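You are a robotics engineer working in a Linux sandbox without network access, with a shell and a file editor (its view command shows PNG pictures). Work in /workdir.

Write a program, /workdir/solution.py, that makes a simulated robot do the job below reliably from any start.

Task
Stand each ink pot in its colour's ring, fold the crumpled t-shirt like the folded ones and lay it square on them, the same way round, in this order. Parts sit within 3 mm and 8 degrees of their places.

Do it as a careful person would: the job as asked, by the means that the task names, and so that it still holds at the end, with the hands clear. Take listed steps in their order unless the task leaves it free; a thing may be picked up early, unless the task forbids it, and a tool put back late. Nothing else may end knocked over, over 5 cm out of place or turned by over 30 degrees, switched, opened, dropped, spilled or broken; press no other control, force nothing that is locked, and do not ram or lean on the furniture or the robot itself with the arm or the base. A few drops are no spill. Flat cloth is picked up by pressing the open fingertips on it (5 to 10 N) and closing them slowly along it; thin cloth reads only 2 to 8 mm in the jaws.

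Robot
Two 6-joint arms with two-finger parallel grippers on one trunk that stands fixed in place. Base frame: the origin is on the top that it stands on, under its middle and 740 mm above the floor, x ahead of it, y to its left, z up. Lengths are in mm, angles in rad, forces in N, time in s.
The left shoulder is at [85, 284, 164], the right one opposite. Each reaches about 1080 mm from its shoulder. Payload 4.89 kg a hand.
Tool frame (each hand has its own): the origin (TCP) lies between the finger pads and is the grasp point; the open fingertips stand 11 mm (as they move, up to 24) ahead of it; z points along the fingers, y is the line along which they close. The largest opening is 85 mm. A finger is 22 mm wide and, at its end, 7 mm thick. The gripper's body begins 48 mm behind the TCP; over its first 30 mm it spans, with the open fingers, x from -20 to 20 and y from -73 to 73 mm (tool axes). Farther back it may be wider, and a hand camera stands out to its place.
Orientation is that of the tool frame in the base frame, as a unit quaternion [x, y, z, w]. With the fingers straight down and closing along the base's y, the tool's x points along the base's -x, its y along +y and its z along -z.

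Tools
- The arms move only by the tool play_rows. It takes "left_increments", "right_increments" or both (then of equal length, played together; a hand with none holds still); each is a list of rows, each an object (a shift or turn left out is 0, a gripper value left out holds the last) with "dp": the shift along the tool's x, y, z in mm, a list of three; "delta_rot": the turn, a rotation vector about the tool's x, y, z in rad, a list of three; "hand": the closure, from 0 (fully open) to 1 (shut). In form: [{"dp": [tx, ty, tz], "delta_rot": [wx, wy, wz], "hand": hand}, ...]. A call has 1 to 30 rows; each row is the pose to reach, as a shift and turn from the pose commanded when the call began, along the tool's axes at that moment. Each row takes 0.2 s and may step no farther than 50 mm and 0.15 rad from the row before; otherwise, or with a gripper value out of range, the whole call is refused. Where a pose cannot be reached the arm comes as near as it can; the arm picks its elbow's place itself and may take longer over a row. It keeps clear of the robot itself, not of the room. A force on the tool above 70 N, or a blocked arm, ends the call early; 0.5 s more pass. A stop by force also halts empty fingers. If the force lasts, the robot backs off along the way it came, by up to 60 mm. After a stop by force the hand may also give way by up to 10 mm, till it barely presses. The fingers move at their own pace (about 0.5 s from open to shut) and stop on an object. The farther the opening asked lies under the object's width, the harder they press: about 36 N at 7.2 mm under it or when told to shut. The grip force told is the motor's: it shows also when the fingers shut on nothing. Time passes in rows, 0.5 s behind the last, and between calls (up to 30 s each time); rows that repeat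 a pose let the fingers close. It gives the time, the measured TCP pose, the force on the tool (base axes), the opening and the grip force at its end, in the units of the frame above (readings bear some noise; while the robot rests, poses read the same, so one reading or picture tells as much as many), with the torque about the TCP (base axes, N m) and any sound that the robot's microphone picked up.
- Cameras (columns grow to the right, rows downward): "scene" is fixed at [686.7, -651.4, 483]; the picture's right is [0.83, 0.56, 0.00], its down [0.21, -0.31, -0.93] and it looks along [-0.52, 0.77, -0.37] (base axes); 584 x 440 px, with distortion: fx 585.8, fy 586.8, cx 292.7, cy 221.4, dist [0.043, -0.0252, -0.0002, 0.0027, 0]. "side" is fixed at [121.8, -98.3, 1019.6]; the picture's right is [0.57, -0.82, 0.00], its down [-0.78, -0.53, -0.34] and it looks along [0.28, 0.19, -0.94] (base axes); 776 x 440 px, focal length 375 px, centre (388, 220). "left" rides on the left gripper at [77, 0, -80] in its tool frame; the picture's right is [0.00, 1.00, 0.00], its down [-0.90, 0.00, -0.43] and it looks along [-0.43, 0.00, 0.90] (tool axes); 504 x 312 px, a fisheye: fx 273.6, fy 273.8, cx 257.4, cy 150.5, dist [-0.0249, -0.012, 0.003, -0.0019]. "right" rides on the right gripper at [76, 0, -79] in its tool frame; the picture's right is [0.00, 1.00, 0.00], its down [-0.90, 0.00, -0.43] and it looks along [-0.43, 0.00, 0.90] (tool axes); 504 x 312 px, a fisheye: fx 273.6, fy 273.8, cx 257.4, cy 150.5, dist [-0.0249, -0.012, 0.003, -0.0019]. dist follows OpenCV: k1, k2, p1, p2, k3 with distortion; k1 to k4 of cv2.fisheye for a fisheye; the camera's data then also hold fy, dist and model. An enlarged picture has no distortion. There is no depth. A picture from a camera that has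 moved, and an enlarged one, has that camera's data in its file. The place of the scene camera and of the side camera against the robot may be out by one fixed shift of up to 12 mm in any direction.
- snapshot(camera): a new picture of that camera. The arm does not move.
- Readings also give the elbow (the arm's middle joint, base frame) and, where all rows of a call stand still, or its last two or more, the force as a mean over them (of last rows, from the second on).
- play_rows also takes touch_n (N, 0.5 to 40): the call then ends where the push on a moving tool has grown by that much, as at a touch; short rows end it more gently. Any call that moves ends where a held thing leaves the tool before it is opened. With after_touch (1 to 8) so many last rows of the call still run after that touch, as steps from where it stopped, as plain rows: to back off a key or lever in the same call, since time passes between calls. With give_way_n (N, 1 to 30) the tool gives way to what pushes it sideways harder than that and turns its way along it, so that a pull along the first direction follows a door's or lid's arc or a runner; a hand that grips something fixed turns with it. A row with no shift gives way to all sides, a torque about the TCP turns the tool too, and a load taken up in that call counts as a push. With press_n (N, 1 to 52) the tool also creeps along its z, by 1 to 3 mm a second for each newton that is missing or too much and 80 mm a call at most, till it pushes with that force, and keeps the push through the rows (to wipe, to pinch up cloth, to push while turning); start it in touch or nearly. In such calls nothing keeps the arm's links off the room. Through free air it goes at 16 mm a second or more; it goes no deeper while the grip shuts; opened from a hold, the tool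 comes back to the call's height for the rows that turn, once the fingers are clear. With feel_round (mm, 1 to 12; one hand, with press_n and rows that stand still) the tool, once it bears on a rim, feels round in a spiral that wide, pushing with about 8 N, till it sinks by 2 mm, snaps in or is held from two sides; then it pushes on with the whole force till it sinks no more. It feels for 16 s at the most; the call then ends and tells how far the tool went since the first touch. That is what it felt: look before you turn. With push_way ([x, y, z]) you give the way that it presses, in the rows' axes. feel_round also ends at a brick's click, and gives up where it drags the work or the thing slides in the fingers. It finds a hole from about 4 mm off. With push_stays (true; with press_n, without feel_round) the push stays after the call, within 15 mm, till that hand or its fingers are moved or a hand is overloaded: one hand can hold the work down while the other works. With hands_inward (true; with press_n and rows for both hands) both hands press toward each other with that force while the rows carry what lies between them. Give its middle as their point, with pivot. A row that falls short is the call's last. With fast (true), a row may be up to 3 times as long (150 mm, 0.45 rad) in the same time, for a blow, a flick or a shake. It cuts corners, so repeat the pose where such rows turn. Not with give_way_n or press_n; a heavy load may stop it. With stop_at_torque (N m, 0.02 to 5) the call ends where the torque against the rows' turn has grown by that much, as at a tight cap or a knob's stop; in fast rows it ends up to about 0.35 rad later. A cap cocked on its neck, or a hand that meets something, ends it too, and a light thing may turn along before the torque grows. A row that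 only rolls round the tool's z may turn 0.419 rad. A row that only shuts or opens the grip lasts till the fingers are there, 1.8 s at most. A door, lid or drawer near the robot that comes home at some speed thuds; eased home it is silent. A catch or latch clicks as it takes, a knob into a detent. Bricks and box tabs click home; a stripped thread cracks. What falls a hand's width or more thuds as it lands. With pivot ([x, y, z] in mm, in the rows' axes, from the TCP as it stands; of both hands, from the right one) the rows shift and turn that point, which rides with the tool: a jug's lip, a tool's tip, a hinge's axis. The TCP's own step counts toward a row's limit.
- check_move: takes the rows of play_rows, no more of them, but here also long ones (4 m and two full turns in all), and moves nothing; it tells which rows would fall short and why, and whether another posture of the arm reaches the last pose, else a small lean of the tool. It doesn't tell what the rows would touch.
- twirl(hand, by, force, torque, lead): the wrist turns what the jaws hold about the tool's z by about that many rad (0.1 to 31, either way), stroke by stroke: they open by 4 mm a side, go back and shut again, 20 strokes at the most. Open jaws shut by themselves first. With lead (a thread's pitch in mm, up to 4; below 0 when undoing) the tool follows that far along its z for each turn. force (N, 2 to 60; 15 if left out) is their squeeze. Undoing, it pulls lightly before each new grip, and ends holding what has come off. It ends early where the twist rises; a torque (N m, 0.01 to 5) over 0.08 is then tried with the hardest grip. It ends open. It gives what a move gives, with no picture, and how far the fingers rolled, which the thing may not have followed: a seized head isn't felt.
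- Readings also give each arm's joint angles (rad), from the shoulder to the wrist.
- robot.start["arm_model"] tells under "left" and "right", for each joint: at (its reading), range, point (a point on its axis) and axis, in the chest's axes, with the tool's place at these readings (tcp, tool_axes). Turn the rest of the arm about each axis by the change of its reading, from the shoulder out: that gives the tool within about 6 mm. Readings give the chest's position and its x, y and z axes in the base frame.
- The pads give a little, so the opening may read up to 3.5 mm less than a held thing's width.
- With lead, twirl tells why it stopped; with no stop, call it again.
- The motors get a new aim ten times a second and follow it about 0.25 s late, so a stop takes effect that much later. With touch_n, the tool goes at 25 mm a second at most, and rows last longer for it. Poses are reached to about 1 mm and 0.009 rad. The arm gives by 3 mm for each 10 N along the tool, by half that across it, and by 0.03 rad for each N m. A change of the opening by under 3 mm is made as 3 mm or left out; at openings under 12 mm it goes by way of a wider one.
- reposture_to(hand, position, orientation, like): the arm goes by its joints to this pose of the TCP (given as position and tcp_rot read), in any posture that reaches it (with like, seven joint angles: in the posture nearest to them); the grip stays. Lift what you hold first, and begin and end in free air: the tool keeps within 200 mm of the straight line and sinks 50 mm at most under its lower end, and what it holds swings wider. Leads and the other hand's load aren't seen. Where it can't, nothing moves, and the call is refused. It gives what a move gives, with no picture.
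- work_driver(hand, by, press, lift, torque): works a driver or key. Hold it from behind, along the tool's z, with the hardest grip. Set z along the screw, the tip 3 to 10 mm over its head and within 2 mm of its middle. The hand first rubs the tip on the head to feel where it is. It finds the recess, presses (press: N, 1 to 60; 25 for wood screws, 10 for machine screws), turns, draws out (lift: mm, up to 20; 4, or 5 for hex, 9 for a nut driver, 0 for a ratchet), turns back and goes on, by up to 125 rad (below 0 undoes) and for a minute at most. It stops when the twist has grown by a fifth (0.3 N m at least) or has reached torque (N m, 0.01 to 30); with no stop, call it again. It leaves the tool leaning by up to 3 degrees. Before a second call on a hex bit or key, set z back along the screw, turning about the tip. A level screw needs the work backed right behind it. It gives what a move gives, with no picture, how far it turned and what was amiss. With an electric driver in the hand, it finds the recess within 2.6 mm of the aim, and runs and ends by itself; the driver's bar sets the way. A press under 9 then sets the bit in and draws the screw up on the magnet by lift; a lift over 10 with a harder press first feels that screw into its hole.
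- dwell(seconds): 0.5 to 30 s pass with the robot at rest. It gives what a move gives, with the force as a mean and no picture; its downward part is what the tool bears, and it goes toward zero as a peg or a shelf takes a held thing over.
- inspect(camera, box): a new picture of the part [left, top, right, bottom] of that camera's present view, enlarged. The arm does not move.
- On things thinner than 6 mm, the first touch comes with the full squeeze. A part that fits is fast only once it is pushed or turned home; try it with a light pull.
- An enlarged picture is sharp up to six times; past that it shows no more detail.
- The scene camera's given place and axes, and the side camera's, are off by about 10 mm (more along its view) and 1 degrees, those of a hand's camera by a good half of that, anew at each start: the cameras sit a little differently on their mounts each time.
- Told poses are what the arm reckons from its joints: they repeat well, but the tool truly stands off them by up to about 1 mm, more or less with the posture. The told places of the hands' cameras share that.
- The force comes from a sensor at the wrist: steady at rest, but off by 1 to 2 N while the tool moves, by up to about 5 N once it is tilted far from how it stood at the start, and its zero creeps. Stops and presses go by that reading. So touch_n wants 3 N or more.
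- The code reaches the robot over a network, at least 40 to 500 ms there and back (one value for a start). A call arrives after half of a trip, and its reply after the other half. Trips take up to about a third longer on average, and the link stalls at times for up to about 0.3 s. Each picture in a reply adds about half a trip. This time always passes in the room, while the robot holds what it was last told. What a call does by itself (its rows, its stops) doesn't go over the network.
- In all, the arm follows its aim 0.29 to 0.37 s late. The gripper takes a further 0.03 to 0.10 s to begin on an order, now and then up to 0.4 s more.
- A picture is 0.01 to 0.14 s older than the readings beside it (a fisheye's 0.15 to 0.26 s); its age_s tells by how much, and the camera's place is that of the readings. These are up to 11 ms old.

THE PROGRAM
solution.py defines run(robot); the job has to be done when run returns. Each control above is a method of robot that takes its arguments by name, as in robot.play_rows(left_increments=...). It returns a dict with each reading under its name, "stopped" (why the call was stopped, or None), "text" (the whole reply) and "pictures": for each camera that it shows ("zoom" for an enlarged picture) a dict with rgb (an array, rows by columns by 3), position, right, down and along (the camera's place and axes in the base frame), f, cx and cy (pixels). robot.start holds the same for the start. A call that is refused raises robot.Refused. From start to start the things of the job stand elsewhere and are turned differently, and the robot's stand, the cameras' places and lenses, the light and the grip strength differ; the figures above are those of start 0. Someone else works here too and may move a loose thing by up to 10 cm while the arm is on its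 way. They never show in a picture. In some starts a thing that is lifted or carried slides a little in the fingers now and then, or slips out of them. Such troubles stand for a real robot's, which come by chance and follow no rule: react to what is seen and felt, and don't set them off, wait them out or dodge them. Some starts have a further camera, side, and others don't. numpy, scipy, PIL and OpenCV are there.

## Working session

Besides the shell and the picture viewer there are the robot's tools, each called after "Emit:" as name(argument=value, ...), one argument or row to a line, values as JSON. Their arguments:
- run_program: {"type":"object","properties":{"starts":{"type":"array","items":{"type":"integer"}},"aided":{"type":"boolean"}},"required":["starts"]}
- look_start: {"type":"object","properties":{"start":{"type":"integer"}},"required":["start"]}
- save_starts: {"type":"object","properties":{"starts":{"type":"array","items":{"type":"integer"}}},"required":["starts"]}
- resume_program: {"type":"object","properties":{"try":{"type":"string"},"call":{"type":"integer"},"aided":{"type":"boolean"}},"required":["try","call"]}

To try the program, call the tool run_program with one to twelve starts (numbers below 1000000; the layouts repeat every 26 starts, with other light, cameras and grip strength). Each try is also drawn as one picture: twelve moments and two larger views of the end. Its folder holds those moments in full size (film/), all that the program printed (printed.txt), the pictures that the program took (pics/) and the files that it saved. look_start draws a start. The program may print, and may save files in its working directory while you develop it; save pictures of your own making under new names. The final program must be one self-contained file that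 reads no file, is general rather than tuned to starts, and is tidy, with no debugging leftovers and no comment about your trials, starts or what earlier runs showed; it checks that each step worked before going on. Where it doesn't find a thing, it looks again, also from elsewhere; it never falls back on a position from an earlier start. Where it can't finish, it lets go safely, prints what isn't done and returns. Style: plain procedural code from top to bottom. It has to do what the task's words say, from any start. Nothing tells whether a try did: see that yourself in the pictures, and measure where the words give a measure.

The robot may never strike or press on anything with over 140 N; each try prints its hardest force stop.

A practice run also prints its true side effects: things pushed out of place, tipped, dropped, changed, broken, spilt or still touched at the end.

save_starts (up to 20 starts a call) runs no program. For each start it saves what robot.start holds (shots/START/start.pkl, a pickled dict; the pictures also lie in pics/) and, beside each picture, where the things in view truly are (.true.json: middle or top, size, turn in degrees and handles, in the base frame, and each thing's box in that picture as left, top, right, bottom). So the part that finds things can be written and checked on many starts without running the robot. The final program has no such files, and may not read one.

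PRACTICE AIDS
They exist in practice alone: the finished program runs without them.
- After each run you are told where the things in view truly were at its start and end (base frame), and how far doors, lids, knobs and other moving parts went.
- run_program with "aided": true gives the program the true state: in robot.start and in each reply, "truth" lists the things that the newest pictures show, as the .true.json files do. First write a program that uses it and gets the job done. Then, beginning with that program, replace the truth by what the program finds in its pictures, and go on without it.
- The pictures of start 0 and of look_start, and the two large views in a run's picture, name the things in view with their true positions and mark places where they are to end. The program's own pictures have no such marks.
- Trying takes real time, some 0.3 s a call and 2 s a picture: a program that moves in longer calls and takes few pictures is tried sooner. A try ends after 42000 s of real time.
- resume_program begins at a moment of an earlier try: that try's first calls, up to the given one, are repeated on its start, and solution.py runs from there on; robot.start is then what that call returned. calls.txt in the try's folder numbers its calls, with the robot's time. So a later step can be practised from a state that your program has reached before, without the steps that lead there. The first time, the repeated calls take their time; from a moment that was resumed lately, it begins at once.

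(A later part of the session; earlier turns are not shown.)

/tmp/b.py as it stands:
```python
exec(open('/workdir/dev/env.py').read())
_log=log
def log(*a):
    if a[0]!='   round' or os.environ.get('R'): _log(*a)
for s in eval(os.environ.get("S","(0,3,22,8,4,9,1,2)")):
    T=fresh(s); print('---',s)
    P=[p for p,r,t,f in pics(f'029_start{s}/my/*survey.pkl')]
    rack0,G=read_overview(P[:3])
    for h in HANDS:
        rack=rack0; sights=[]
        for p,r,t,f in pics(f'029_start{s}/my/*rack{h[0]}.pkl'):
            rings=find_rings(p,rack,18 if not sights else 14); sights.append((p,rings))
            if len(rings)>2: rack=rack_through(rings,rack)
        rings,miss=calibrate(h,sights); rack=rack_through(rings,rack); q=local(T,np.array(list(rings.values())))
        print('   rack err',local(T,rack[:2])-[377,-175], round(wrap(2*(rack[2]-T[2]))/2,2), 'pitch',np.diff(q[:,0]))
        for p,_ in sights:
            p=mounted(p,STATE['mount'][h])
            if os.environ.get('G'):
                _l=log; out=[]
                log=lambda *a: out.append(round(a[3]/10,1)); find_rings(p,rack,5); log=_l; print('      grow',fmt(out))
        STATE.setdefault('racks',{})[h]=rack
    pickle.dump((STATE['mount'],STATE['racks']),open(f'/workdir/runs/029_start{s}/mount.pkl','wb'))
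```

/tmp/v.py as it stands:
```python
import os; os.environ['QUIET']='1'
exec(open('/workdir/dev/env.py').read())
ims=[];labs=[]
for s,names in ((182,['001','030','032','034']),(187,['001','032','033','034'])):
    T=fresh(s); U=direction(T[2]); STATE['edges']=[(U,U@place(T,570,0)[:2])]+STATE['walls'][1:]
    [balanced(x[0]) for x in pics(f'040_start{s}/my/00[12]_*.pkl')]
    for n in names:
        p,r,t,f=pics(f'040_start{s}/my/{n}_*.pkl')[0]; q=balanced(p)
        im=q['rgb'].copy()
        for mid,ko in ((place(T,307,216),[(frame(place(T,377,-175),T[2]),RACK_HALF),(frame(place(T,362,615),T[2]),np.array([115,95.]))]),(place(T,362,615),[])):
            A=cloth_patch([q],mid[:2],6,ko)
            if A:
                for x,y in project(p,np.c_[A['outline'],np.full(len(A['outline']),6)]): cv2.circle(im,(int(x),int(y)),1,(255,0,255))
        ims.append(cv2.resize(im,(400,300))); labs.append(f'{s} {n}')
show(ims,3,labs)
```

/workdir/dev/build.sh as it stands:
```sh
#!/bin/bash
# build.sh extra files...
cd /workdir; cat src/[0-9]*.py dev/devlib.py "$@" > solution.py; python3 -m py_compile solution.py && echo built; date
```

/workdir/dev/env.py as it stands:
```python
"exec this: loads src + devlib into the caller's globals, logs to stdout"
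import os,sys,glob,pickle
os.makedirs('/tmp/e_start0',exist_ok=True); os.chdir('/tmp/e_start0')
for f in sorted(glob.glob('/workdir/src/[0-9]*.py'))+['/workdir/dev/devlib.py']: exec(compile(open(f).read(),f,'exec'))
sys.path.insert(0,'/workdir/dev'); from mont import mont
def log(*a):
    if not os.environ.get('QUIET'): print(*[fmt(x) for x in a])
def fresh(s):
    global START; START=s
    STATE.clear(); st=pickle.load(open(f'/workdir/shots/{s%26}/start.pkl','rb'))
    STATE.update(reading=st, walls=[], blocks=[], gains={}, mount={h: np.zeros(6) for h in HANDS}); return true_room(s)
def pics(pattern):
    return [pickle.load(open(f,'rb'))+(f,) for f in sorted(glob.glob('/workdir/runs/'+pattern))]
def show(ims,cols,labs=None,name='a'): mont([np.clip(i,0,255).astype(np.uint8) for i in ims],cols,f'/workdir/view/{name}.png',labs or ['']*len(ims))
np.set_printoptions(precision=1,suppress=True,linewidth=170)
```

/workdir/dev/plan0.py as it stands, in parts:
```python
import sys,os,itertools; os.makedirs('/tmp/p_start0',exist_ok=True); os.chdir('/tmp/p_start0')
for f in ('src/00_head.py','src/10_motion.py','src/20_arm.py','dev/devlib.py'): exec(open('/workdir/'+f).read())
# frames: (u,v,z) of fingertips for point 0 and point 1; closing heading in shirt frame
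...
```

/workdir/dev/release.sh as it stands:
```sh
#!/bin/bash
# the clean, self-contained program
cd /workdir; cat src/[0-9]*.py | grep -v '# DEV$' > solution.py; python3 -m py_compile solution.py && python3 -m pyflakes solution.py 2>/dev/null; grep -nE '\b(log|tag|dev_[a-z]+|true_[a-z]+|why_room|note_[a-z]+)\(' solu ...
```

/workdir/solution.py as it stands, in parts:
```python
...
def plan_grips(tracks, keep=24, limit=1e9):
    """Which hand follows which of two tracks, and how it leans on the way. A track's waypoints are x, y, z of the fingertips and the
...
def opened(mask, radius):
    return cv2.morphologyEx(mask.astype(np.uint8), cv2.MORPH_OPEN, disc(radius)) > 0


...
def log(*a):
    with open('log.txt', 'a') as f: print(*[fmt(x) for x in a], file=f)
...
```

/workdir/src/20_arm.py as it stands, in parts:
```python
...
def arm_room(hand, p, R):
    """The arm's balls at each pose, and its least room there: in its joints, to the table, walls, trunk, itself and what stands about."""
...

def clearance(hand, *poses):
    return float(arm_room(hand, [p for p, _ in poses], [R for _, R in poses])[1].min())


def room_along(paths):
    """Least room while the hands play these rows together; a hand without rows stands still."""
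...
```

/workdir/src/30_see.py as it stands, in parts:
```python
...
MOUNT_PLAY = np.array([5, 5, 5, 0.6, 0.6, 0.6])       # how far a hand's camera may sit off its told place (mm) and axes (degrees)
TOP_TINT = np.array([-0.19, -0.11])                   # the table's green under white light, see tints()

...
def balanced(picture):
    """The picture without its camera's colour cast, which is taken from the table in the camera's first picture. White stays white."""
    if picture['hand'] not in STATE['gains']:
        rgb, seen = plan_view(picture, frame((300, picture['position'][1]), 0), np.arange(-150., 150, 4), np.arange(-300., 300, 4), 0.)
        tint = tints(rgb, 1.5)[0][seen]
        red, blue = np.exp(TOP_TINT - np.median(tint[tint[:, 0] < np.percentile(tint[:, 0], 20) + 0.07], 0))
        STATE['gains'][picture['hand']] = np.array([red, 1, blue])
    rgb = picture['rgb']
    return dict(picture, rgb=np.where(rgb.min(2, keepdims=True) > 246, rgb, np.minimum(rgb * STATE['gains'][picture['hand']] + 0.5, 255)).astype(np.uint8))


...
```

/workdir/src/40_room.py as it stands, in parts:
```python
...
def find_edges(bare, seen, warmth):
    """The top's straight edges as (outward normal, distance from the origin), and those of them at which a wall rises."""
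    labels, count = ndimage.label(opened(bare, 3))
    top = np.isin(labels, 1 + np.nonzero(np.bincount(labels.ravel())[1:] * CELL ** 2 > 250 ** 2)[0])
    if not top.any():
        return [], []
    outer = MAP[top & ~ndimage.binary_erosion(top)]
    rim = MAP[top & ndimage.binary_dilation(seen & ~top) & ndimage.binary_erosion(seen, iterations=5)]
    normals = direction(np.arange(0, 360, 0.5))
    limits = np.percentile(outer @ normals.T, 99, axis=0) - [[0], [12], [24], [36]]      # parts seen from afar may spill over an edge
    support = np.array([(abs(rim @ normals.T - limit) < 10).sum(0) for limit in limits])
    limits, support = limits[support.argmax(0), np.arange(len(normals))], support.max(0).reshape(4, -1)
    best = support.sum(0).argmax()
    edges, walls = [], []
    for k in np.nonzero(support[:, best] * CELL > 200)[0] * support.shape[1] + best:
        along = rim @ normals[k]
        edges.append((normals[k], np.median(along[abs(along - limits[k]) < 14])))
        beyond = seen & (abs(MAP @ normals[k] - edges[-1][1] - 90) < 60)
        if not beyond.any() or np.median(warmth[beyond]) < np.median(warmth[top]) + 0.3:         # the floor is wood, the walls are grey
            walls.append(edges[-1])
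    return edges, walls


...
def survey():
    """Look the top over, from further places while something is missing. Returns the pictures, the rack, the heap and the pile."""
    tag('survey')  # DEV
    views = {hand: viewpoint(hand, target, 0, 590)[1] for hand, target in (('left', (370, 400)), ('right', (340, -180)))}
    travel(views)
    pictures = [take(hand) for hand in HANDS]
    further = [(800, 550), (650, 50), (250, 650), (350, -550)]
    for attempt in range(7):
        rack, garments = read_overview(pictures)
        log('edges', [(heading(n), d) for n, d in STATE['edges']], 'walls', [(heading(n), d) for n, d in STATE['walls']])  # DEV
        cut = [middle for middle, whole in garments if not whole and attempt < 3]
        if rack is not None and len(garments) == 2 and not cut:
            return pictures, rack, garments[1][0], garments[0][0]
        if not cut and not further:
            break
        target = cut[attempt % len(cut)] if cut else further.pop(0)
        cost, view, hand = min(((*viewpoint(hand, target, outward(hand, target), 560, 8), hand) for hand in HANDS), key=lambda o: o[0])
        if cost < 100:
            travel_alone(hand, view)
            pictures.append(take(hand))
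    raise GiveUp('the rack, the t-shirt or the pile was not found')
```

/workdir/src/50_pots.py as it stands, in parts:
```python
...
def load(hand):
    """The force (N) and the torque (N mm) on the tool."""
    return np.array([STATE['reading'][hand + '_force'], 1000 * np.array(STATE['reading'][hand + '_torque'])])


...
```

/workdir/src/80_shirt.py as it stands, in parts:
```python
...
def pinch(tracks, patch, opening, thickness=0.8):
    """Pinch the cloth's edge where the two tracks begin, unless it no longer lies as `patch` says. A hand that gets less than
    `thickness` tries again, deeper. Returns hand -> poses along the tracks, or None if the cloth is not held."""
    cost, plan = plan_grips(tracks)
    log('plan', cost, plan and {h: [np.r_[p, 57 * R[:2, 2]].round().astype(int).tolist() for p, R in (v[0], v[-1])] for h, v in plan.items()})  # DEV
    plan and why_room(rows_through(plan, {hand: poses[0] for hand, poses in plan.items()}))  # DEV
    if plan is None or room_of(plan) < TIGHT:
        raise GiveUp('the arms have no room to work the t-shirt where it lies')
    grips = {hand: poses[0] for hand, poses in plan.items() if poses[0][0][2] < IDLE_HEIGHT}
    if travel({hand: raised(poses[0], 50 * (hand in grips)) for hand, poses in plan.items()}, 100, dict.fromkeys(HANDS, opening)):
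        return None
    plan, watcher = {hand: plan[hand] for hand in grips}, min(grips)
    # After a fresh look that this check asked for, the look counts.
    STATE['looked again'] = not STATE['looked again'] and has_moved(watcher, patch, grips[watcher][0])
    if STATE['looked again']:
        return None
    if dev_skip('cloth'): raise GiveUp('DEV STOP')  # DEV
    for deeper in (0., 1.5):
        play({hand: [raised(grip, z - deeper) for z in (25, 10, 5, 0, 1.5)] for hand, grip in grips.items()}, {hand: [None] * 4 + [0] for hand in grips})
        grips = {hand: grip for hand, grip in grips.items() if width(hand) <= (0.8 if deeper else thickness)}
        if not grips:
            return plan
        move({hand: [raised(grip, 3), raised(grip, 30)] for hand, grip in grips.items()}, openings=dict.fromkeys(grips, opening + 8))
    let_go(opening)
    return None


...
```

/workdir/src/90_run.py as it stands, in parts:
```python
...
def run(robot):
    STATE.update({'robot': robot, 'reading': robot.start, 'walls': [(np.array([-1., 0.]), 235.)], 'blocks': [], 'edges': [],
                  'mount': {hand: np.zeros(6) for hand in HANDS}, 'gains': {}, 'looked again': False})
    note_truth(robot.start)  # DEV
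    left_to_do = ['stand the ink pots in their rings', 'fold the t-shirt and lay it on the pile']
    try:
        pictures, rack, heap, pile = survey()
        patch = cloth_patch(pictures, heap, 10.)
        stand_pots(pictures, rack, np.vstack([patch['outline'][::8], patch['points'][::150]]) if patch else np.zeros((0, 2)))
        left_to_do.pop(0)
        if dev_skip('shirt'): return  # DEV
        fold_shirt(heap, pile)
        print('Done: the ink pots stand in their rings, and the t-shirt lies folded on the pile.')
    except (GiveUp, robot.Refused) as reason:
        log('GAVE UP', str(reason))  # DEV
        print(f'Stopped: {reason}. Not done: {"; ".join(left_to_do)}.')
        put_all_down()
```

View /workdir/view/a.png

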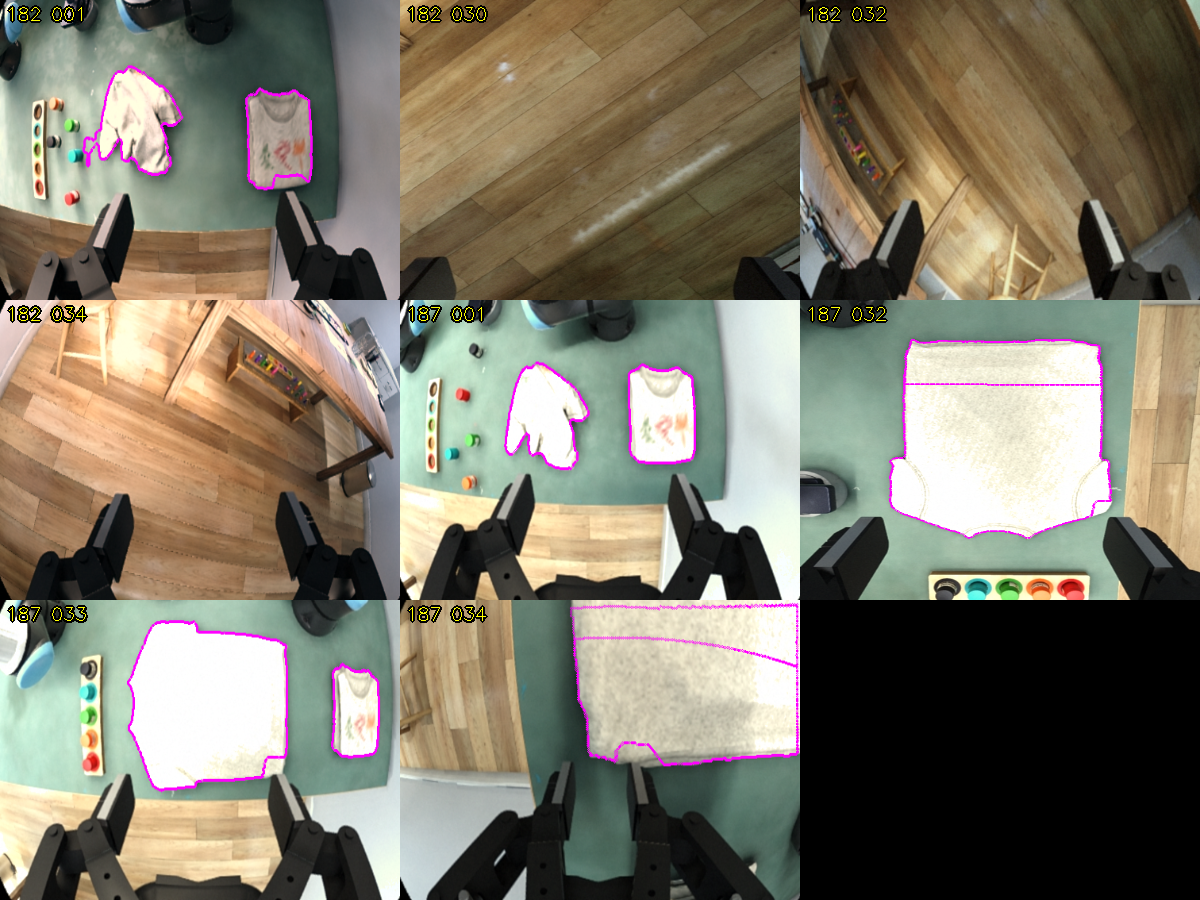

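```bash
cd /workdir; cat > /tmp/w3.py <<'E'
import pickle,numpy as np
R=pickle.load(open('/tmp/cast2.pkl','rb')); np.set_printoptions(precision=2,suppress=True,linewidth=170)
def mk(p,d,f):
    def e(r): t=r['tint']; return f(t[t[:,0]<np.percentile(t[:,0],p)+d],0)
    e.__name__=f'{p} {d} {f.__name__}'; return e
for e in [mk(p,d,f) for p,d in ((20,.07),(20,.14),(35,.1),(50,.05),(50,.1),(65,0)) for f in (np.median,np.mean)]:
    E=np.array([e(r) for r in R]); print(e.__name__,'nominal',np.median(E,0),'182:',E[[i for i,r in enumerate(R) if r['s']==182][0]],end='')
    for k in ('table','pile','heap'):
        D=np.array([r[k][:2] for r in R])-E+np.median(E,0); print('  ',k,np.nanpercentile(D[:,0],[0,3,97,100]),round(float(np.nanstd(D[:,0])),3),end='')
    print()
E=np.array([mk(20,.07,np.median)(r) for r in R]); D=np.array([r['table'][:2] for r in R])-E+np.median(E,0)
for i in np.argsort(-np.nan_to_num(D[:,0],nan=-9))[:5]: print(R[i]['f'][-40:],D[i],R[i]['table'],E[i])
E
python3 /tmp/w3.py
```

```text
20 0.07 median nominal [-0.19 -0.11] 182: [-0.54  0.01]   table [-0.26 -0.24 -0.11 -0.02] 0.035   pile [-0.04 -0.03  0.11  0.13] 0.036   heap [-0.16 -0.1   0.13  0.14] 0.059
20 0.07 mean nominal [-0.19 -0.12] 182: [-0.54  0.02]   table [-0.25 -0.23 -0.12 -0.02] 0.031   pile [-0.04 -0.02  0.1   0.13] 0.033   heap [-0.16 -0.1   0.13  0.14] 0.058
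20 0.14 median nominal [-0.18 -0.12] 182: [-0.5   0.01]   table [-0.27 -0.25 -0.13 -0.02] 0.033   pile [-0.04 -0.03  0.11  0.13] 0.035   heap [-0.15 -0.1   0.13  0.14] 0.057
20 0.14 mean nominal [-0.18 -0.12] 182: [-0.51  0.01]   table [-0.25 -0.24 -0.13 -0.04] 0.03   pile [-0.06 -0.02  0.1   0.12] 0.032   heap [-0.18 -0.11  0.11  0.12] 0.056
35 0.1 median nominal [-0.18 -0.12] 182: [-0.49  0.01]   table [-0.27 -0.25 -0.14 -0.02] 0.033   pile [-0.04 -0.03  0.11  0.13] 0.034   heap [-0.15 -0.1   0.13  0.14] 0.056
35 0.1 mean nominal [-0.18 -0.12] 182: [-0.5   0.01]   table [-0.25 -0.24 -0.15 -0.03] 0.029   pile [-0.04 -0.02  0.1   0.12] 0.031   heap [-0.16 -0.1   0.11  0.13] 0.054
50 0.05 median nominal [-0.18 -0.12] 182: [-0.49  0.01]   table [-0.26 -0.24 -0.14 -0.01] 0.032   pile [-0.04 -0.03  0.1   0.14] 0.034   heap [-0.15 -0.1   0.13  0.15] 0.056
50 0.05 mean nominal [-0.19 -0.12] 182: [-0.5   0.01]   table [-0.25 -0.24 -0.15 -0.02] 0.029   pile [-0.04 -0.02  0.1   0.13] 0.03   heap [-0.16 -0.1   0.11  0.14] 0.054
50 0.1 median nominal [-0.17 -0.12] 182: [-0.49  0.01]   table [-0.31 -0.26 -0.14 -0.01] 0.037   pile [-0.08 -0.05  0.11  0.14] 0.039   heap [-0.14 -0.09  0.13  0.15] 0.061
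50 0.1 mean nominal [-0.18 -0.12] 182: [-0.49  0.01]   table [-0.3  -0.26 -0.14 -0.03] 0.034   pile [-0.06 -0.05  0.1   0.13] 0.035   heap [-0.15 -0.11  0.11  0.13] 0.058
65 0 median nominal [-0.18 -0.11] 182: [-0.48  0.01]   table [-0.25 -0.24 -0.15 -0.01] 0.029   pile [-0.03 -0.02  0.1   0.14] 0.031   heap [-0.15 -0.1   0.12  0.15] 0.054
65 0 mean nominal [-0.18 -0.12] 182: [-0.47  0.01]   table [-0.24 -0.23 -0.15 -0.01] 0.03   pile [-0.04 -0.02  0.1   0.14] 0.03   heap [-0.15 -0.12  0.11  0.15] 0.053
rkdir/runs/032_start35/my/001_survey.pkl [-0.02 -0.12] [-0.15 -0.16  5.13] [-0.31 -0.14]
kdir/runs/037_start113/my/001_survey.pkl [-0.03 -0.17] [-0.18 -0.08  5.2 ] [-0.34 -0.02]
rkdir/runs/032_start29/my/001_survey.pkl [-0.09 -0.15] [-0.16 -0.11  4.71] [-0.26 -0.08]
rkdir/runs/036_start87/my/001_survey.pkl [-0.1  -0.13] [-0.14 -0.11  4.85] [-0.23 -0.09]
rkdir/runs/036_start60/my/001_survey.pkl [-0.11 -0.13] [-0.18 -0.06  4.76] [-0.25 -0.05]
```

```bash
cd /workdir; export OMP_NUM_THREADS=1; python3 - <<'E'
def sub(f, a, b):
    s = open(f).read(); assert s.count(a) == 1, (f, a, s.count(a)); open(f, 'w').write(s.replace(a, b))
sub('src/30_see.py', "np.median(tint[tint[:, 0] < np.percentile(tint[:, 0], 20) + 0.07], 0))", "tint[tint[:, 0] <= np.percentile(tint[:, 0], 65)].mean(0))")
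sub('src/30_see.py', "TOP_TINT = np.array([-0.19, -0.11])", "TOP_TINT = np.array([-0.185, -0.115])")
sub('src/30_see.py', "-0.115])                   #", "-0.115])                 #")
E
python3 /tmp/v.py; time python3 dev/t_survey.py > /tmp/sv.txt; cut -c1-230 /tmp/sv.txt | awk '{print}' | python3 -c "
import sys,re
for l in sys.stdin:
    m=re.search(r'rack (\w+) (\[.*\]) (\[.*\])',l)
    if not m: print(l,end=''); continue
    if m.group(1)=='None' or int(m.group(1))>20 or l.count('True')!=2 or 'False' in l or any(0.2<float(x)<0.4 for x in re.findall(r\"[Wf]', (-?[0-9.]+)\",l)): print(l,end='')
"; wc -l /tmp/sv.txt
```

```text
s/029_start1 1 rack 13 [([342, 585], False), ([367, 219], False)] [(-179, 214, 'W', 0.05), (1, 577, 'f', 0.48)]
s/029_start2 2 rack 2 [([313, 218], False)] [(-180, 226, 'W', 0.05), (0, 577, 'f', 0.63)]
s/029_start4 4 rack 712 [([349, 638], True)] [(87, 835, 'W', -0.02), (-3, 609, 'f', 0.46)]
s/029_start9 9 rack 12 [([368, 626], False), ([393, 185], True)] [(180, 227, 'W', 0.08), (0, 576, 'f', 0.48)]
s/030_start0 0 rack 3 [([338, 638], False), ([311, 212], True)] [(0, 572, 'f', 0.53), (90, 836, 'W', 0.03)]
/030_start17 17 rack 4 [([334, 625], False), ([277, 234], True)] [(0, 564, 'f', 0.58), (90, 820, 'W', 0.02)]
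/030_start23 23 rack 5 [([355, 610], True), ([367, 229], False)] [(1, 573, 'f', 0.65), (91, 808, 'W', 0.1)]
s/030_start6 6 rack 1 [([352, 628], False), ([271, 192], True)] [(90, 825, 'W', 0.02), (0, 565, 'f', 0.54)]
/032_start34 8 rack 3 [([337, 629], False), ([344, 277], True)] [(0, 564, 'f', 0.52), (90, 824, 'W', 0.03)]
/032_start35 9 rack 18 [([-181, 950], False), ([312, 578], False), ([299, -468], False), ([346, 136], False)] [(-180, 248, 'W', 0.08), (0, 577, 'f', 0.48)]
/035_start58 6 rack 5 [([337, 622], False), ([268, 186], True)] [(0, 572, 'f', 0.53), (90, 816, 'W', 0.02)]
/035_start61 9 rack 12 [([-176, 925], False), ([331, 568], False), ([357, 129], False)] [(179, 233, 'W', 0.04), (-1, 573, 'f', 0.44)]
/036_start54 2 rack 237 [] [(-180, 223, 'W', 0.02), (0, 579, 'f', 0.49)]
/036_start56 4 rack 13 [([338, 626], False), ([376, 228], True)] [(0, 572, 'f', 0.51), (90, 828, 'W', 0.04)]
/036_start59 7 rack 5 [([338, 631], False), ([354, 249], True)] [(0, 564, 'f', 0.55), (90, 832, 'W', 0.01)]
/036_start60 8 rack 7 [([343, 623], False), ([348, 273], True)] [(0, 580, 'f', 0.56), (90, 817, 'W', 0.08)]
/036_start62 10 rack 8 [([350, 618], False), ([285, 218], True)] [(0, 568, 'f', 0.58), (90, 824, 'W', 0.11)]
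/036_start65 13 rack 7 [([347, 625], False), ([408, 212], False)] [(90, 825, 'W', 0.0), (0, 590, 'f', 0.43)]
/036_start78 0 rack 15 [([343, 624], False), ([318, 208], True)] [(0, 584, 'f', 0.53), (90, 826, 'W', -0.02)]
/036_start87 9 rack 14 [([-178, 939], False), ([320, 570], False), ([355, 125], False)] [(180, 230, 'W', 0.08), (0, 574, 'f', 0.46)]
037_start101 23 rack 15 [([358, 632], True), ([373, 228], False)] [(0, 572, 'f', 0.58), (90, 840, 'W', 0.02)]
037_start104 0 rack 9 [([334, 626], False), ([309, 206], True)] [(0, 572, 'f', 0.51), (90, 824, 'W', 0.03)]
037_start108 4 rack 13 [([347, 615], False), ([372, 235], True)] [(0, 564, 'f', 0.6), (90, 812, 'W', 0.09)]
037_start111 7 rack 7 [([338, 625], False), ([344, 237], True)] [(0, 568, 'f', 0.61), (90, 824, 'W', 0.03)]
037_start112 8 rack 13 [([344, 622], False), ([355, 272], True)] [(90, 822, 'W', 0.01), (0, 567, 'f', 0.62)]
037_start113 9 rack 15 [([322, 572], False), ([353, 139], False)] [(-180, 223, 'W', 0.13), (0, 579, 'f', 0.51)]
037_start114 10 rack 14 [([338, 620], False), ([281, 216], True)] [(0, 572, 'f', 0.51), (90, 809, 'W', 0.03)]
037_start117 13 rack 5 [([341, 630], False), ([401, 212], False)] [(0, 576, 'f', 0.69), (90, 828, 'W', 0.04)]
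038_start136 6 rack 8 [([336, 629], False), ([267, 179], True)] [(1, 573, 'f', 0.47), (91, 819, 'W', 0.02)]
038_start137 7 rack 1 [([347, 631], False), ([361, 252], True)] [(90, 834, 'W', 0.05), (0, 579, 'f', 0.48)]
038_start138 8 rack 7 [([340, 630], False), ([343, 281], True)] [(90, 834, 'W', -0.01), (0, 571, 'f', 0.52)]
038_start139 9 rack 11 [([-180, 949], False), ([319, 574], False), ([354, 135], False)] [(179, 244, 'W', 0.04), (-1, 573, 'f', 0.45)]
038_start140 10 rack 5 [([339, 619], False), ([279, 214], True)] [(0, 572, 'f', 0.49), (90, 816, 'W', 0.0)]
038_start147 17 rack 9 [([332, 624], False), ([280, 231], True)] [(0, 569, 'f', 0.5), (90, 821, 'W', 0.03)]
038_start148 18 rack 7 [([337, 624], False), ([362, 273], True)] [(0, 572, 'f', 0.52), (90, 824, 'W', 0.03)]
038_start149 19 rack 9 [([338, 630], False), ([384, 266], True)] [(90, 833, 'W', -0.04), (0, 571, 'f', 0.54)]
038_start150 20 rack 9 [([333, 633], False), ([303, 261], True)] [(90, 837, 'W', 0.01), (0, 571, 'f', 0.44)]
039_start156 0 rack 24 [([340, 622], False), ([396, -805], False), ([311, 203], True)] [(0, 572, 'f', 0.54), (90, 820, 'W', 0.03)]
039_start160 4 rack 5 [([340, 624], False), ([381, 232], True)] [(0, 576, 'f', 0.52), (90, 820, 'W', 0.05)]
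039_start162 6 rack 10 [([348, 619], False), ([264, 181], True)] [(0, 564, 'f', 0.69), (90, 820, 'W', 0.06)]
039_start163 7 rack 5 [([341, 628], False), ([352, 249], True)] [(0, 576, 'f', 0.55), (90, 824, 'W', 0.02)]
039_start169 13 rack 7 [([341, 617], False), ([387, 204], False)] [(0, 560, 'f', 0.54), (90, 813, 'W', 0.14)]
039_start173 17 rack 7 [([338, 630], False), ([283, 233], True)] [(0, 572, 'f', 0.53), (90, 832, 'W', 0.05)]
039_start174 18 rack 12 [([342, 627], False), ([362, 279], True)] [(90, 826, 'W', 0.01), (0, 568, 'f', 0.56)]
039_start175 19 rack 9 [([345, 619], False), ([388, 270], True)] [(0, 572, 'f', 0.56), (90, 812, 'W', 0.14)]
039_start179 23 rack 5 [([358, 623], True), ([365, 238], False)] [(90, 832, 'W', 0.05), (0, 566, 'f', 0.51)]
040_start182 0 rack 4 [([338, 626], False), ([311, 213], True)] [(0, 576, 'f', 0.57), (90, 819, 'W', 0.02)]
040_start186 4 rack 5 [([334, 628], False), ([371, 236], True)] [(0, 564, 'f', 0.53), (90, 828, 'W', 0.02)]
[[-0.063 -0.043 -0.016  0.029  0.17 ]
 [-0.068 -0.009  0.006  0.024  0.032]]
82 /tmp/sv.txt
real	2m39.348s
user	2m37.099s
sys	0m2.523s
```

View /workdir/view/a.png

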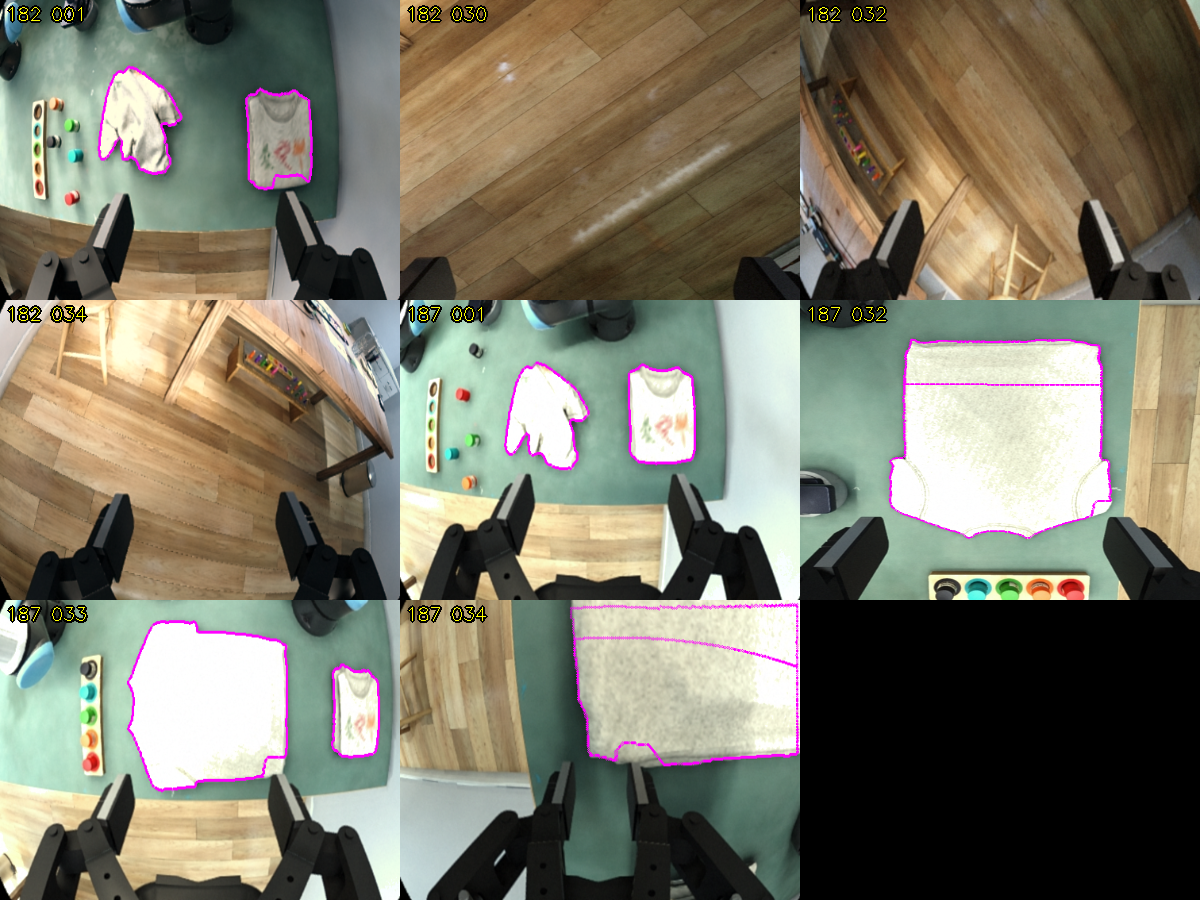

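```bash
cd /workdir; export OMP_NUM_THREADS=1; python3 - <<'E'
def sub(f, a, b):
    s = open(f).read(); assert s.count(a) == 1, (f, a, s.count(a)); open(f, 'w').write(s.replace(a, b))
sub('src/40_room.py', """        cut = [middle for middle, whole in garments if not whole and attempt < 3]
        if rack is not None and len(garments) == 2 and not cut:
            return pictures, rack, garments[1][0], garments[0][0]
""", """        for in_part in (False, attempt > 2):
            middles = [middle for middle, whole in garments if whole or in_part]
            if rack is not None and len(middles) == 2:
                return pictures, rack, middles[1], middles[0]
        cut = [middle for middle, whole in garments if not whole and attempt < 3]
""")
sub('dev/t_pots.py', "        n+=1\n", "        n+=1; p=balanced(p)\n")
E
(time timeout 560 python3 dev/t_pots.py 040) 2>&1 | tail -30
```

```text
Traceback (most recent call last):
  File "/workdir/dev/t_pots.py", line 25, in <module>
    p['clear']=finger_mask(p,r[p['hand']+'_width']); k=min(pots,key=lambda k:distance(pots[k],p['tool'][0])); todo=[k]; near,reach=p['tool'][0][:2],130
                                                       ~~~^^^^^^^^^^^^^^^^^^^^^^^^^^^^^^^^^^^^^^^^^^^^^^^^^^
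ValueError: min() iterable argument is empty

real	0m0.583s
user	0m0.466s
sys	0m0.101s
```

```bash
cd /workdir; export OMP_NUM_THREADS=1; python3 - <<'E'
import glob,pickle
for r in ('035','036','037','038','039'):
    f=sorted(glob.glob(f'runs/{r}_start*/my/*_pot.pkl'))
    print(r,len(f),len(pickle.load(open(f[0],'rb'))[2]) if f else None)
E
(time timeout 500 python3 dev/t_pots.py 037) 2>&1 | tail -30
```

```text
035 21 8
036 200 8
037 211 8
038 156 0
039 126 0
037_start111/my/003_survey.pkl green WRONG [532.5 -67.5] [533. -23.] True
037_start111/my/016_pot.pkl black none None [207. -31.] False
037_start112/my/015_search.pkl red WRONG [375.8 -16.4] [377.  -2.] True
037_start112/my/017_search.pkl green WRONG [ 463.7 -276. ] [ 470. -269.] True
037_start112/my/018_pot.pkl green none None [ 470. -269.] True
037_start112/my/019_search.pkl red WRONG [387.   -5.1] [377.  -2.] True
037_start112/my/028_search.pkl red WRONG [387.6  -5.9] [377.  -2.] True
037_start112/my/032_pot.pkl red none None [377.  -2.] True
037_start112/my/033_search.pkl red WRONG [387.9  -8. ] [377.  -2.] True
037_start112/my/034_pot.pkl red none None [377.  -2.] True
037_start112/my/035_search.pkl red WRONG [375.6 -17.1] [377.  -2.] True
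037_start112/my/044_search.pkl red WRONG [387.   -5.8] [377.  -2.] True
037_start112/my/048_pot.pkl red none None [377.  -2.] True
037_start112/my/049_search.pkl red WRONG [387.4  -7.6] [377.  -2.] True
037_start112/my/050_pot.pkl red WRONG [366.   -7.3] [377.  -2.] True
037_start112/my/051_pot.pkl red none None [377.  -2.] True
037_start114/my/026_pot.pkl orange none None [172.   8.] True
037_start114/my/029_search.pkl red WRONG [358.6 -98.3] [348. -89.] True
037_start114/my/040_pot.pkl red none None [348. -89.] True
037_start114/my/042_pot.pkl red none None [348. -89.] True
037_start114/my/043_search.pkl red WRONG [356.4 -85.5] [348. -89.] True
037_start114/my/048_pot.pkl red none None [348. -89.] True
037_start114/my/049_search.pkl red WRONG [355.2 -85.3] [348. -89.] True
037_start114/my/050_pot.pkl red none None [348. -89.] True
[(('check', True, True), 40), (('pot', False, 'none'), 5), (('pot', True, 'WRONG'), 2), (('pot', True, 'none'), 12), (('pot', True, 'ok'), 126), (('rack', False, 'none'), 184), (('rack', False, 'ok'), 1), (('rack', True, 'none'), 14), (('rack', True, 'ok'), 141), (('sear', False, 'none'), 39), (('sear', False, 'ok'), 1), (('sear', True, 'WRONG'), 11), (('sear', True, 'none'), 60), (('sear', True, 'ok'), 74), (('surv', False, 'none'), 48), (('surv', True, 'WRONG'), 11), (('surv', True, 'none'), 17), (('surv', True, 'ok'), 114)]
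[10.  17.8 23.6]

real	1m39.591s
user	1m29.236s
sys	0m10.175s
```

```bash
cd /workdir; export OMP_NUM_THREADS=1; sed 's/; p=balanced(p)//' dev/t_pots.py > /tmp/t_raw.py; python3 /tmp/t_raw.py 037 | tail -2; echo "DEVOPT['end']=True" > /tmp/b.py; dev/build.sh; timeout 400 python3 dev/fake.py 0 9 22 2>&1 | tail
```

```text
[(('check', True, True), 40), (('pot', False, 'none'), 5), (('pot', True, 'WRONG'), 2), (('pot', True, 'none'), 12), (('pot', True, 'ok'), 126), (('rack', False, 'none'), 184), (('rack', False, 'ok'), 1), (('rack', True, 'none'), 14), (('rack', True, 'ok'), 141), (('sear', False, 'none'), 39), (('sear', False, 'ok'), 1), (('sear', True, 'WRONG'), 12), (('sear', True, 'none'), 61), (('sear', True, 'ok'), 72), (('surv', False, 'none'), 48), (('surv', True, 'WRONG'), 11), (('surv', True, 'none'), 16), (('surv', True, 'ok'), 115)]
[10.1 17.8 23.6]
built
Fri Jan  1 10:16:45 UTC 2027
Done: the ink pots stand in their rings, and the t-shirt lies folded on the pile.
0 time 247.0 stage 6 cpu 85
Done: the ink pots stand in their rings, and the t-shirt lies folded on the pile.
9 time 273.7 stage 6 cpu 105
   LOW 22 call 98 4 side
Done: the ink pots stand in their rings, and the t-shirt lies folded on the pile.
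22 time 299.6 stage 6 cpu 46
```

```bash
cd /workdir; grep -h "DEV" src/*.py | cut -c1-110 | sed 's/^ *//' | grep -vE "^(log|tag|dev_keep)\(" ; dev/release.sh; python3 - <<'E'
import ast, builtins, symtable
src=open('/workdir/solution.py').read(); t=symtable.symtable(src,'s','exec')
G={s.get_name() for s in t.get_symbols() if s.is_assigned() or s.is_imported()}
used=set()
def walk(t,path):
    for s in t.get_symbols():
        if s.is_global() and s.is_referenced():
            used.add(s.get_name())
            if s.get_name() not in G and not hasattr(builtins,s.get_name()): print('UNDEF',path,s.get_name())
        if t.get_type()=='function' and s.is_local() and not s.is_referenced() and s.get_name()!='_' and not any(s.get_name() in [x.get_name() for x in c.get_symbols()] for c in t.get_children()): print('unused local',path,s.get_name())
    for c in t.get_children(): walk(c,path+'.'+c.get_name())
walk(t,'')
used|={s.get_name() for s in t.get_symbols() if s.is_referenced()}
print('unused globals',G-used); print('max line',max(map(len,src.splitlines())))
E
```

```text
log_call(parts, 0, options)  # DEV
note_picture(picture, reply)  # DEV
ring = ring + dev_offset(k)  # DEV
if dev_skip('pots'): return  # DEV
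dev_topple(hands, colours, pots, heap)  # DEV
plan and why_room(rows_through(plan, {hand: poses[0] for hand, poses in plan.items()}))  # DEV
if dev_skip('cloth'): raise GiveUp('DEV STOP')  # DEV
dev_scene('hang')  # DEV
STATE['ncall'] += 1  # DEV
note_truth(robot.start)  # DEV
if dev_skip('shirt'): return  # DEV
1813 solution.py
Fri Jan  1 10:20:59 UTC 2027
unused local .play.genexpr .0
unused local .play.genexpr .0
unused local .rows_through.genexpr .0
unused local .jaws opening
unused local .room_along.genexpr .0
unused local .chain_to floor
unused local .parted gap
unused local .parted away
unused local .ways_of_travel.genexpr .0
unused local .ways_of_travel.genexpr .0
unused local .plan_travel bulge
unused local .plan_travel height
unused local .plan_travel.genexpr .0
unused local .plan_travel.genexpr .0
unused local .travel count
unused local .curtains tops
unused local .least_cost.genexpr .0
unused local .ways_to_follow.genexpr .0
unused local .lean_together k
unused local .crossed.genexpr .0
unused local .plan_grips.genexpr .0
unused local .plan_grips.genexpr n
unused local .finger_mask half
unused local .finger_mask tip
unused local .finger_mask side
unused local .colour_steps.steps points
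unused local .colour_steps.steps normals
unused local .colour_steps.steps apart
unused local .fit_round.outline middle
unused local .find_edges count
unused local .find_rack bare
unused local .survey in_part
unused local .survey.genexpr .0
unused local .find_rings picture
unused local .find_rings reach
unused local .calibrate.spots mount
unused local .calibrate.middles views
unused local .study_rack turn
unused local .ring_colour ring
unused local .ring_colour band
unused local .find_lying seen
unused local .finger_cost spot
unused local .finger_cost yaw
unused local .finger_cost opening
unused local .finger_cost.genexpr .0
unused local .plan_pot neighbours
unused local .search_pots.note.genexpr .0
unused local .search_pots.genexpr .0
unused local .search_pots.genexpr .0
unused local .right_pot.genexpr .0
unused local .check_pots colours
unused local .check_pots picture
unused local .check_pots.genexpr .0
unused local .move_pots.lambda.genexpr .0
unused local .stand_pots picture
unused local .look_at_cloth axis
unused local .match_camera heap
unused local .edge_at q
unused local .edge_at axis
unused local .edge_at end
unused local .hem_corners q
unused local .collar_tips q
unused local .side_holds.genexpr .0
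unused local .abreast F
unused local .abreast half
unused local .abreast closing
unused local .abreast u
unused local .abreast z
unused local .weave filled
unused local .weave k
unused local .weave side
unused local .sleeve_tracks z
unused local .half_tracks F
unused local .half_tracks v
unused local .best_frame.rate.genexpr .0
unused local .best_frame.lambda.genexpr .0
unused local .best_frame.genexpr .0
unused local .choose_places.hem_of F
unused local .choose_places.hem_of u
unused local .choose_places.folding holds
unused local .pinch thickness
unused local .pinch cost
unused local .pinch deeper
unused local .pinch grip
unused local .follow part
unused local .follow.genexpr .0
unused local .lies_flat q
unused local .lay_on_pile middle
unused local .lay_on_pile.genexpr .0
unused globals {'run', 'clearance'}
max line 158
```

```bash
cd /workdir; export OMP_NUM_THREADS=1; python3 - <<'E'
def sub(f, a, b):
    s = open(f).read(); assert s.count(a) == 1, (f, a, s.count(a)); open(f, 'w').write(s.replace(a, b))
sub('src/20_arm.py', """def clearance(hand, *poses):
    return float(arm_room(hand, [p for p, _ in poses], [R for _, R in poses])[1].min())


""", "")
sub('src/40_room.py', "    labels, count = ndimage.label(opened(bare, 3))", "    labels, _ = ndimage.label(opened(bare, 3))")
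sub('src/80_shirt.py', "    cost, plan = plan_grips(tracks)\n    log('plan', cost, plan", "    _, plan = plan_grips(tracks)\n    log('plan', _, plan")
sub('src/90_run.py', "except (GiveUp, robot.Refused) as reason:", "except (GiveUp, robot.Refused, ValueError, IndexError) as reason:      # the last two: a picture held nothing to measure")
s = open('src/00_head.py').read()
open('src/00_head.py', 'w').write('''"""Stand each ink pot in its colour's ring, then fold the t-shirt and lay it on the pile.

Everything is found with the hands' cameras. The heap is lifted by its sleeves and swung down, laid flat on its face by its hem,
folded in from both sides and in half, and turned over onto the pile. Lengths are in mm, headings and tilts in degrees."""
''' + s)
E
dev/release.sh; cp solution.py dev/release41.py; rm -rf src_bak_1025; cp -r src src_bak_1025; head -20 solution.py; tail -32 solution.py; python3 -c "
exec(open('solution.py').read())"
```

```text
1813 solution.py
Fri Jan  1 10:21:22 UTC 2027
"""Stand each ink pot in its colour's ring, then fold the t-shirt and lay it on the pile.

Everything is found with the hands' cameras. The heap is lifted by its sleeves and swung down, laid flat on its face by its hem,
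folded in from both sides and in half, and turned over onto the pile. Lengths are in mm, headings and tilts in degrees."""
import cv2
import numpy as np
from scipy import ndimage, optimize, spatial
from scipy.spatial.transform import Rotation


# ---------------------------------------------------------------- poses and motion

HANDS = ('left', 'right')
UP = np.array([0., 0., 1.])
OPENING = 85.                        # mm between the pads when fully open
TIP = 24.                            # shut fingertips stand this far ahead of the TCP
STATE = {}                           # the robot, its last readings, and what has been found out about the room


class GiveUp(Exception):
    lay_on_pile(patch, F, pile, half)
    q = local(pile, look_at_cloth(pile, pile[2], 175, PILE_TOP + 14, keep_off=[])['points'])
    if (abs(q) - half).max() > 29:
        raise GiveUp('the folded t-shirt does not lie square on the pile')


# ---------------------------------------------------------------- the job

def put_all_down():
    """Lower whatever the hands still hold till it bears, let go of it, and lift them clear."""
    holding = [hand for hand in HANDS if holds_cloth(hand) and STATE['reading'][hand + '_finger_force'] > 5]
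    for hand in holding:
        p, R = pose(hand)
        move({hand: [(at(p, min(p[2], 110)), R), (at(p, GRIP_HEIGHT - 6), R)]}, touch_n=5)
    jaws(HANDS, 60)
    move({hand: [(at(pose(hand)[0], max(pose(hand)[0][2], LOOK_HEIGHT)), pose(hand)[1])] for hand in HANDS})


def run(robot):
    STATE.update({'robot': robot, 'reading': robot.start, 'walls': [(np.array([-1., 0.]), 235.)], 'blocks': [], 'edges': [],
                  'mount': {hand: np.zeros(6) for hand in HANDS}, 'gains': {}, 'looked again': False})
    left_to_do = ['stand the ink pots in their rings', 'fold the t-shirt and lay it on the pile']
    try:
        pictures, rack, heap, pile = survey()
        patch = cloth_patch(pictures, heap, 10.)
        stand_pots(pictures, rack, np.vstack([patch['outline'][::8], patch['points'][::150]]) if patch else np.zeros((0, 2)))
        left_to_do.pop(0)
        fold_shirt(heap, pile)
        print('Done: the ink pots stand in their rings, and the t-shirt lies folded on the pile.')
    except (GiveUp, robot.Refused, ValueError, IndexError) as reason:      # the last two: a picture held nothing to measure
        print(f'Stopped: {reason}. Not done: {"; ".join(left_to_do)}.')
        put_all_down()
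```

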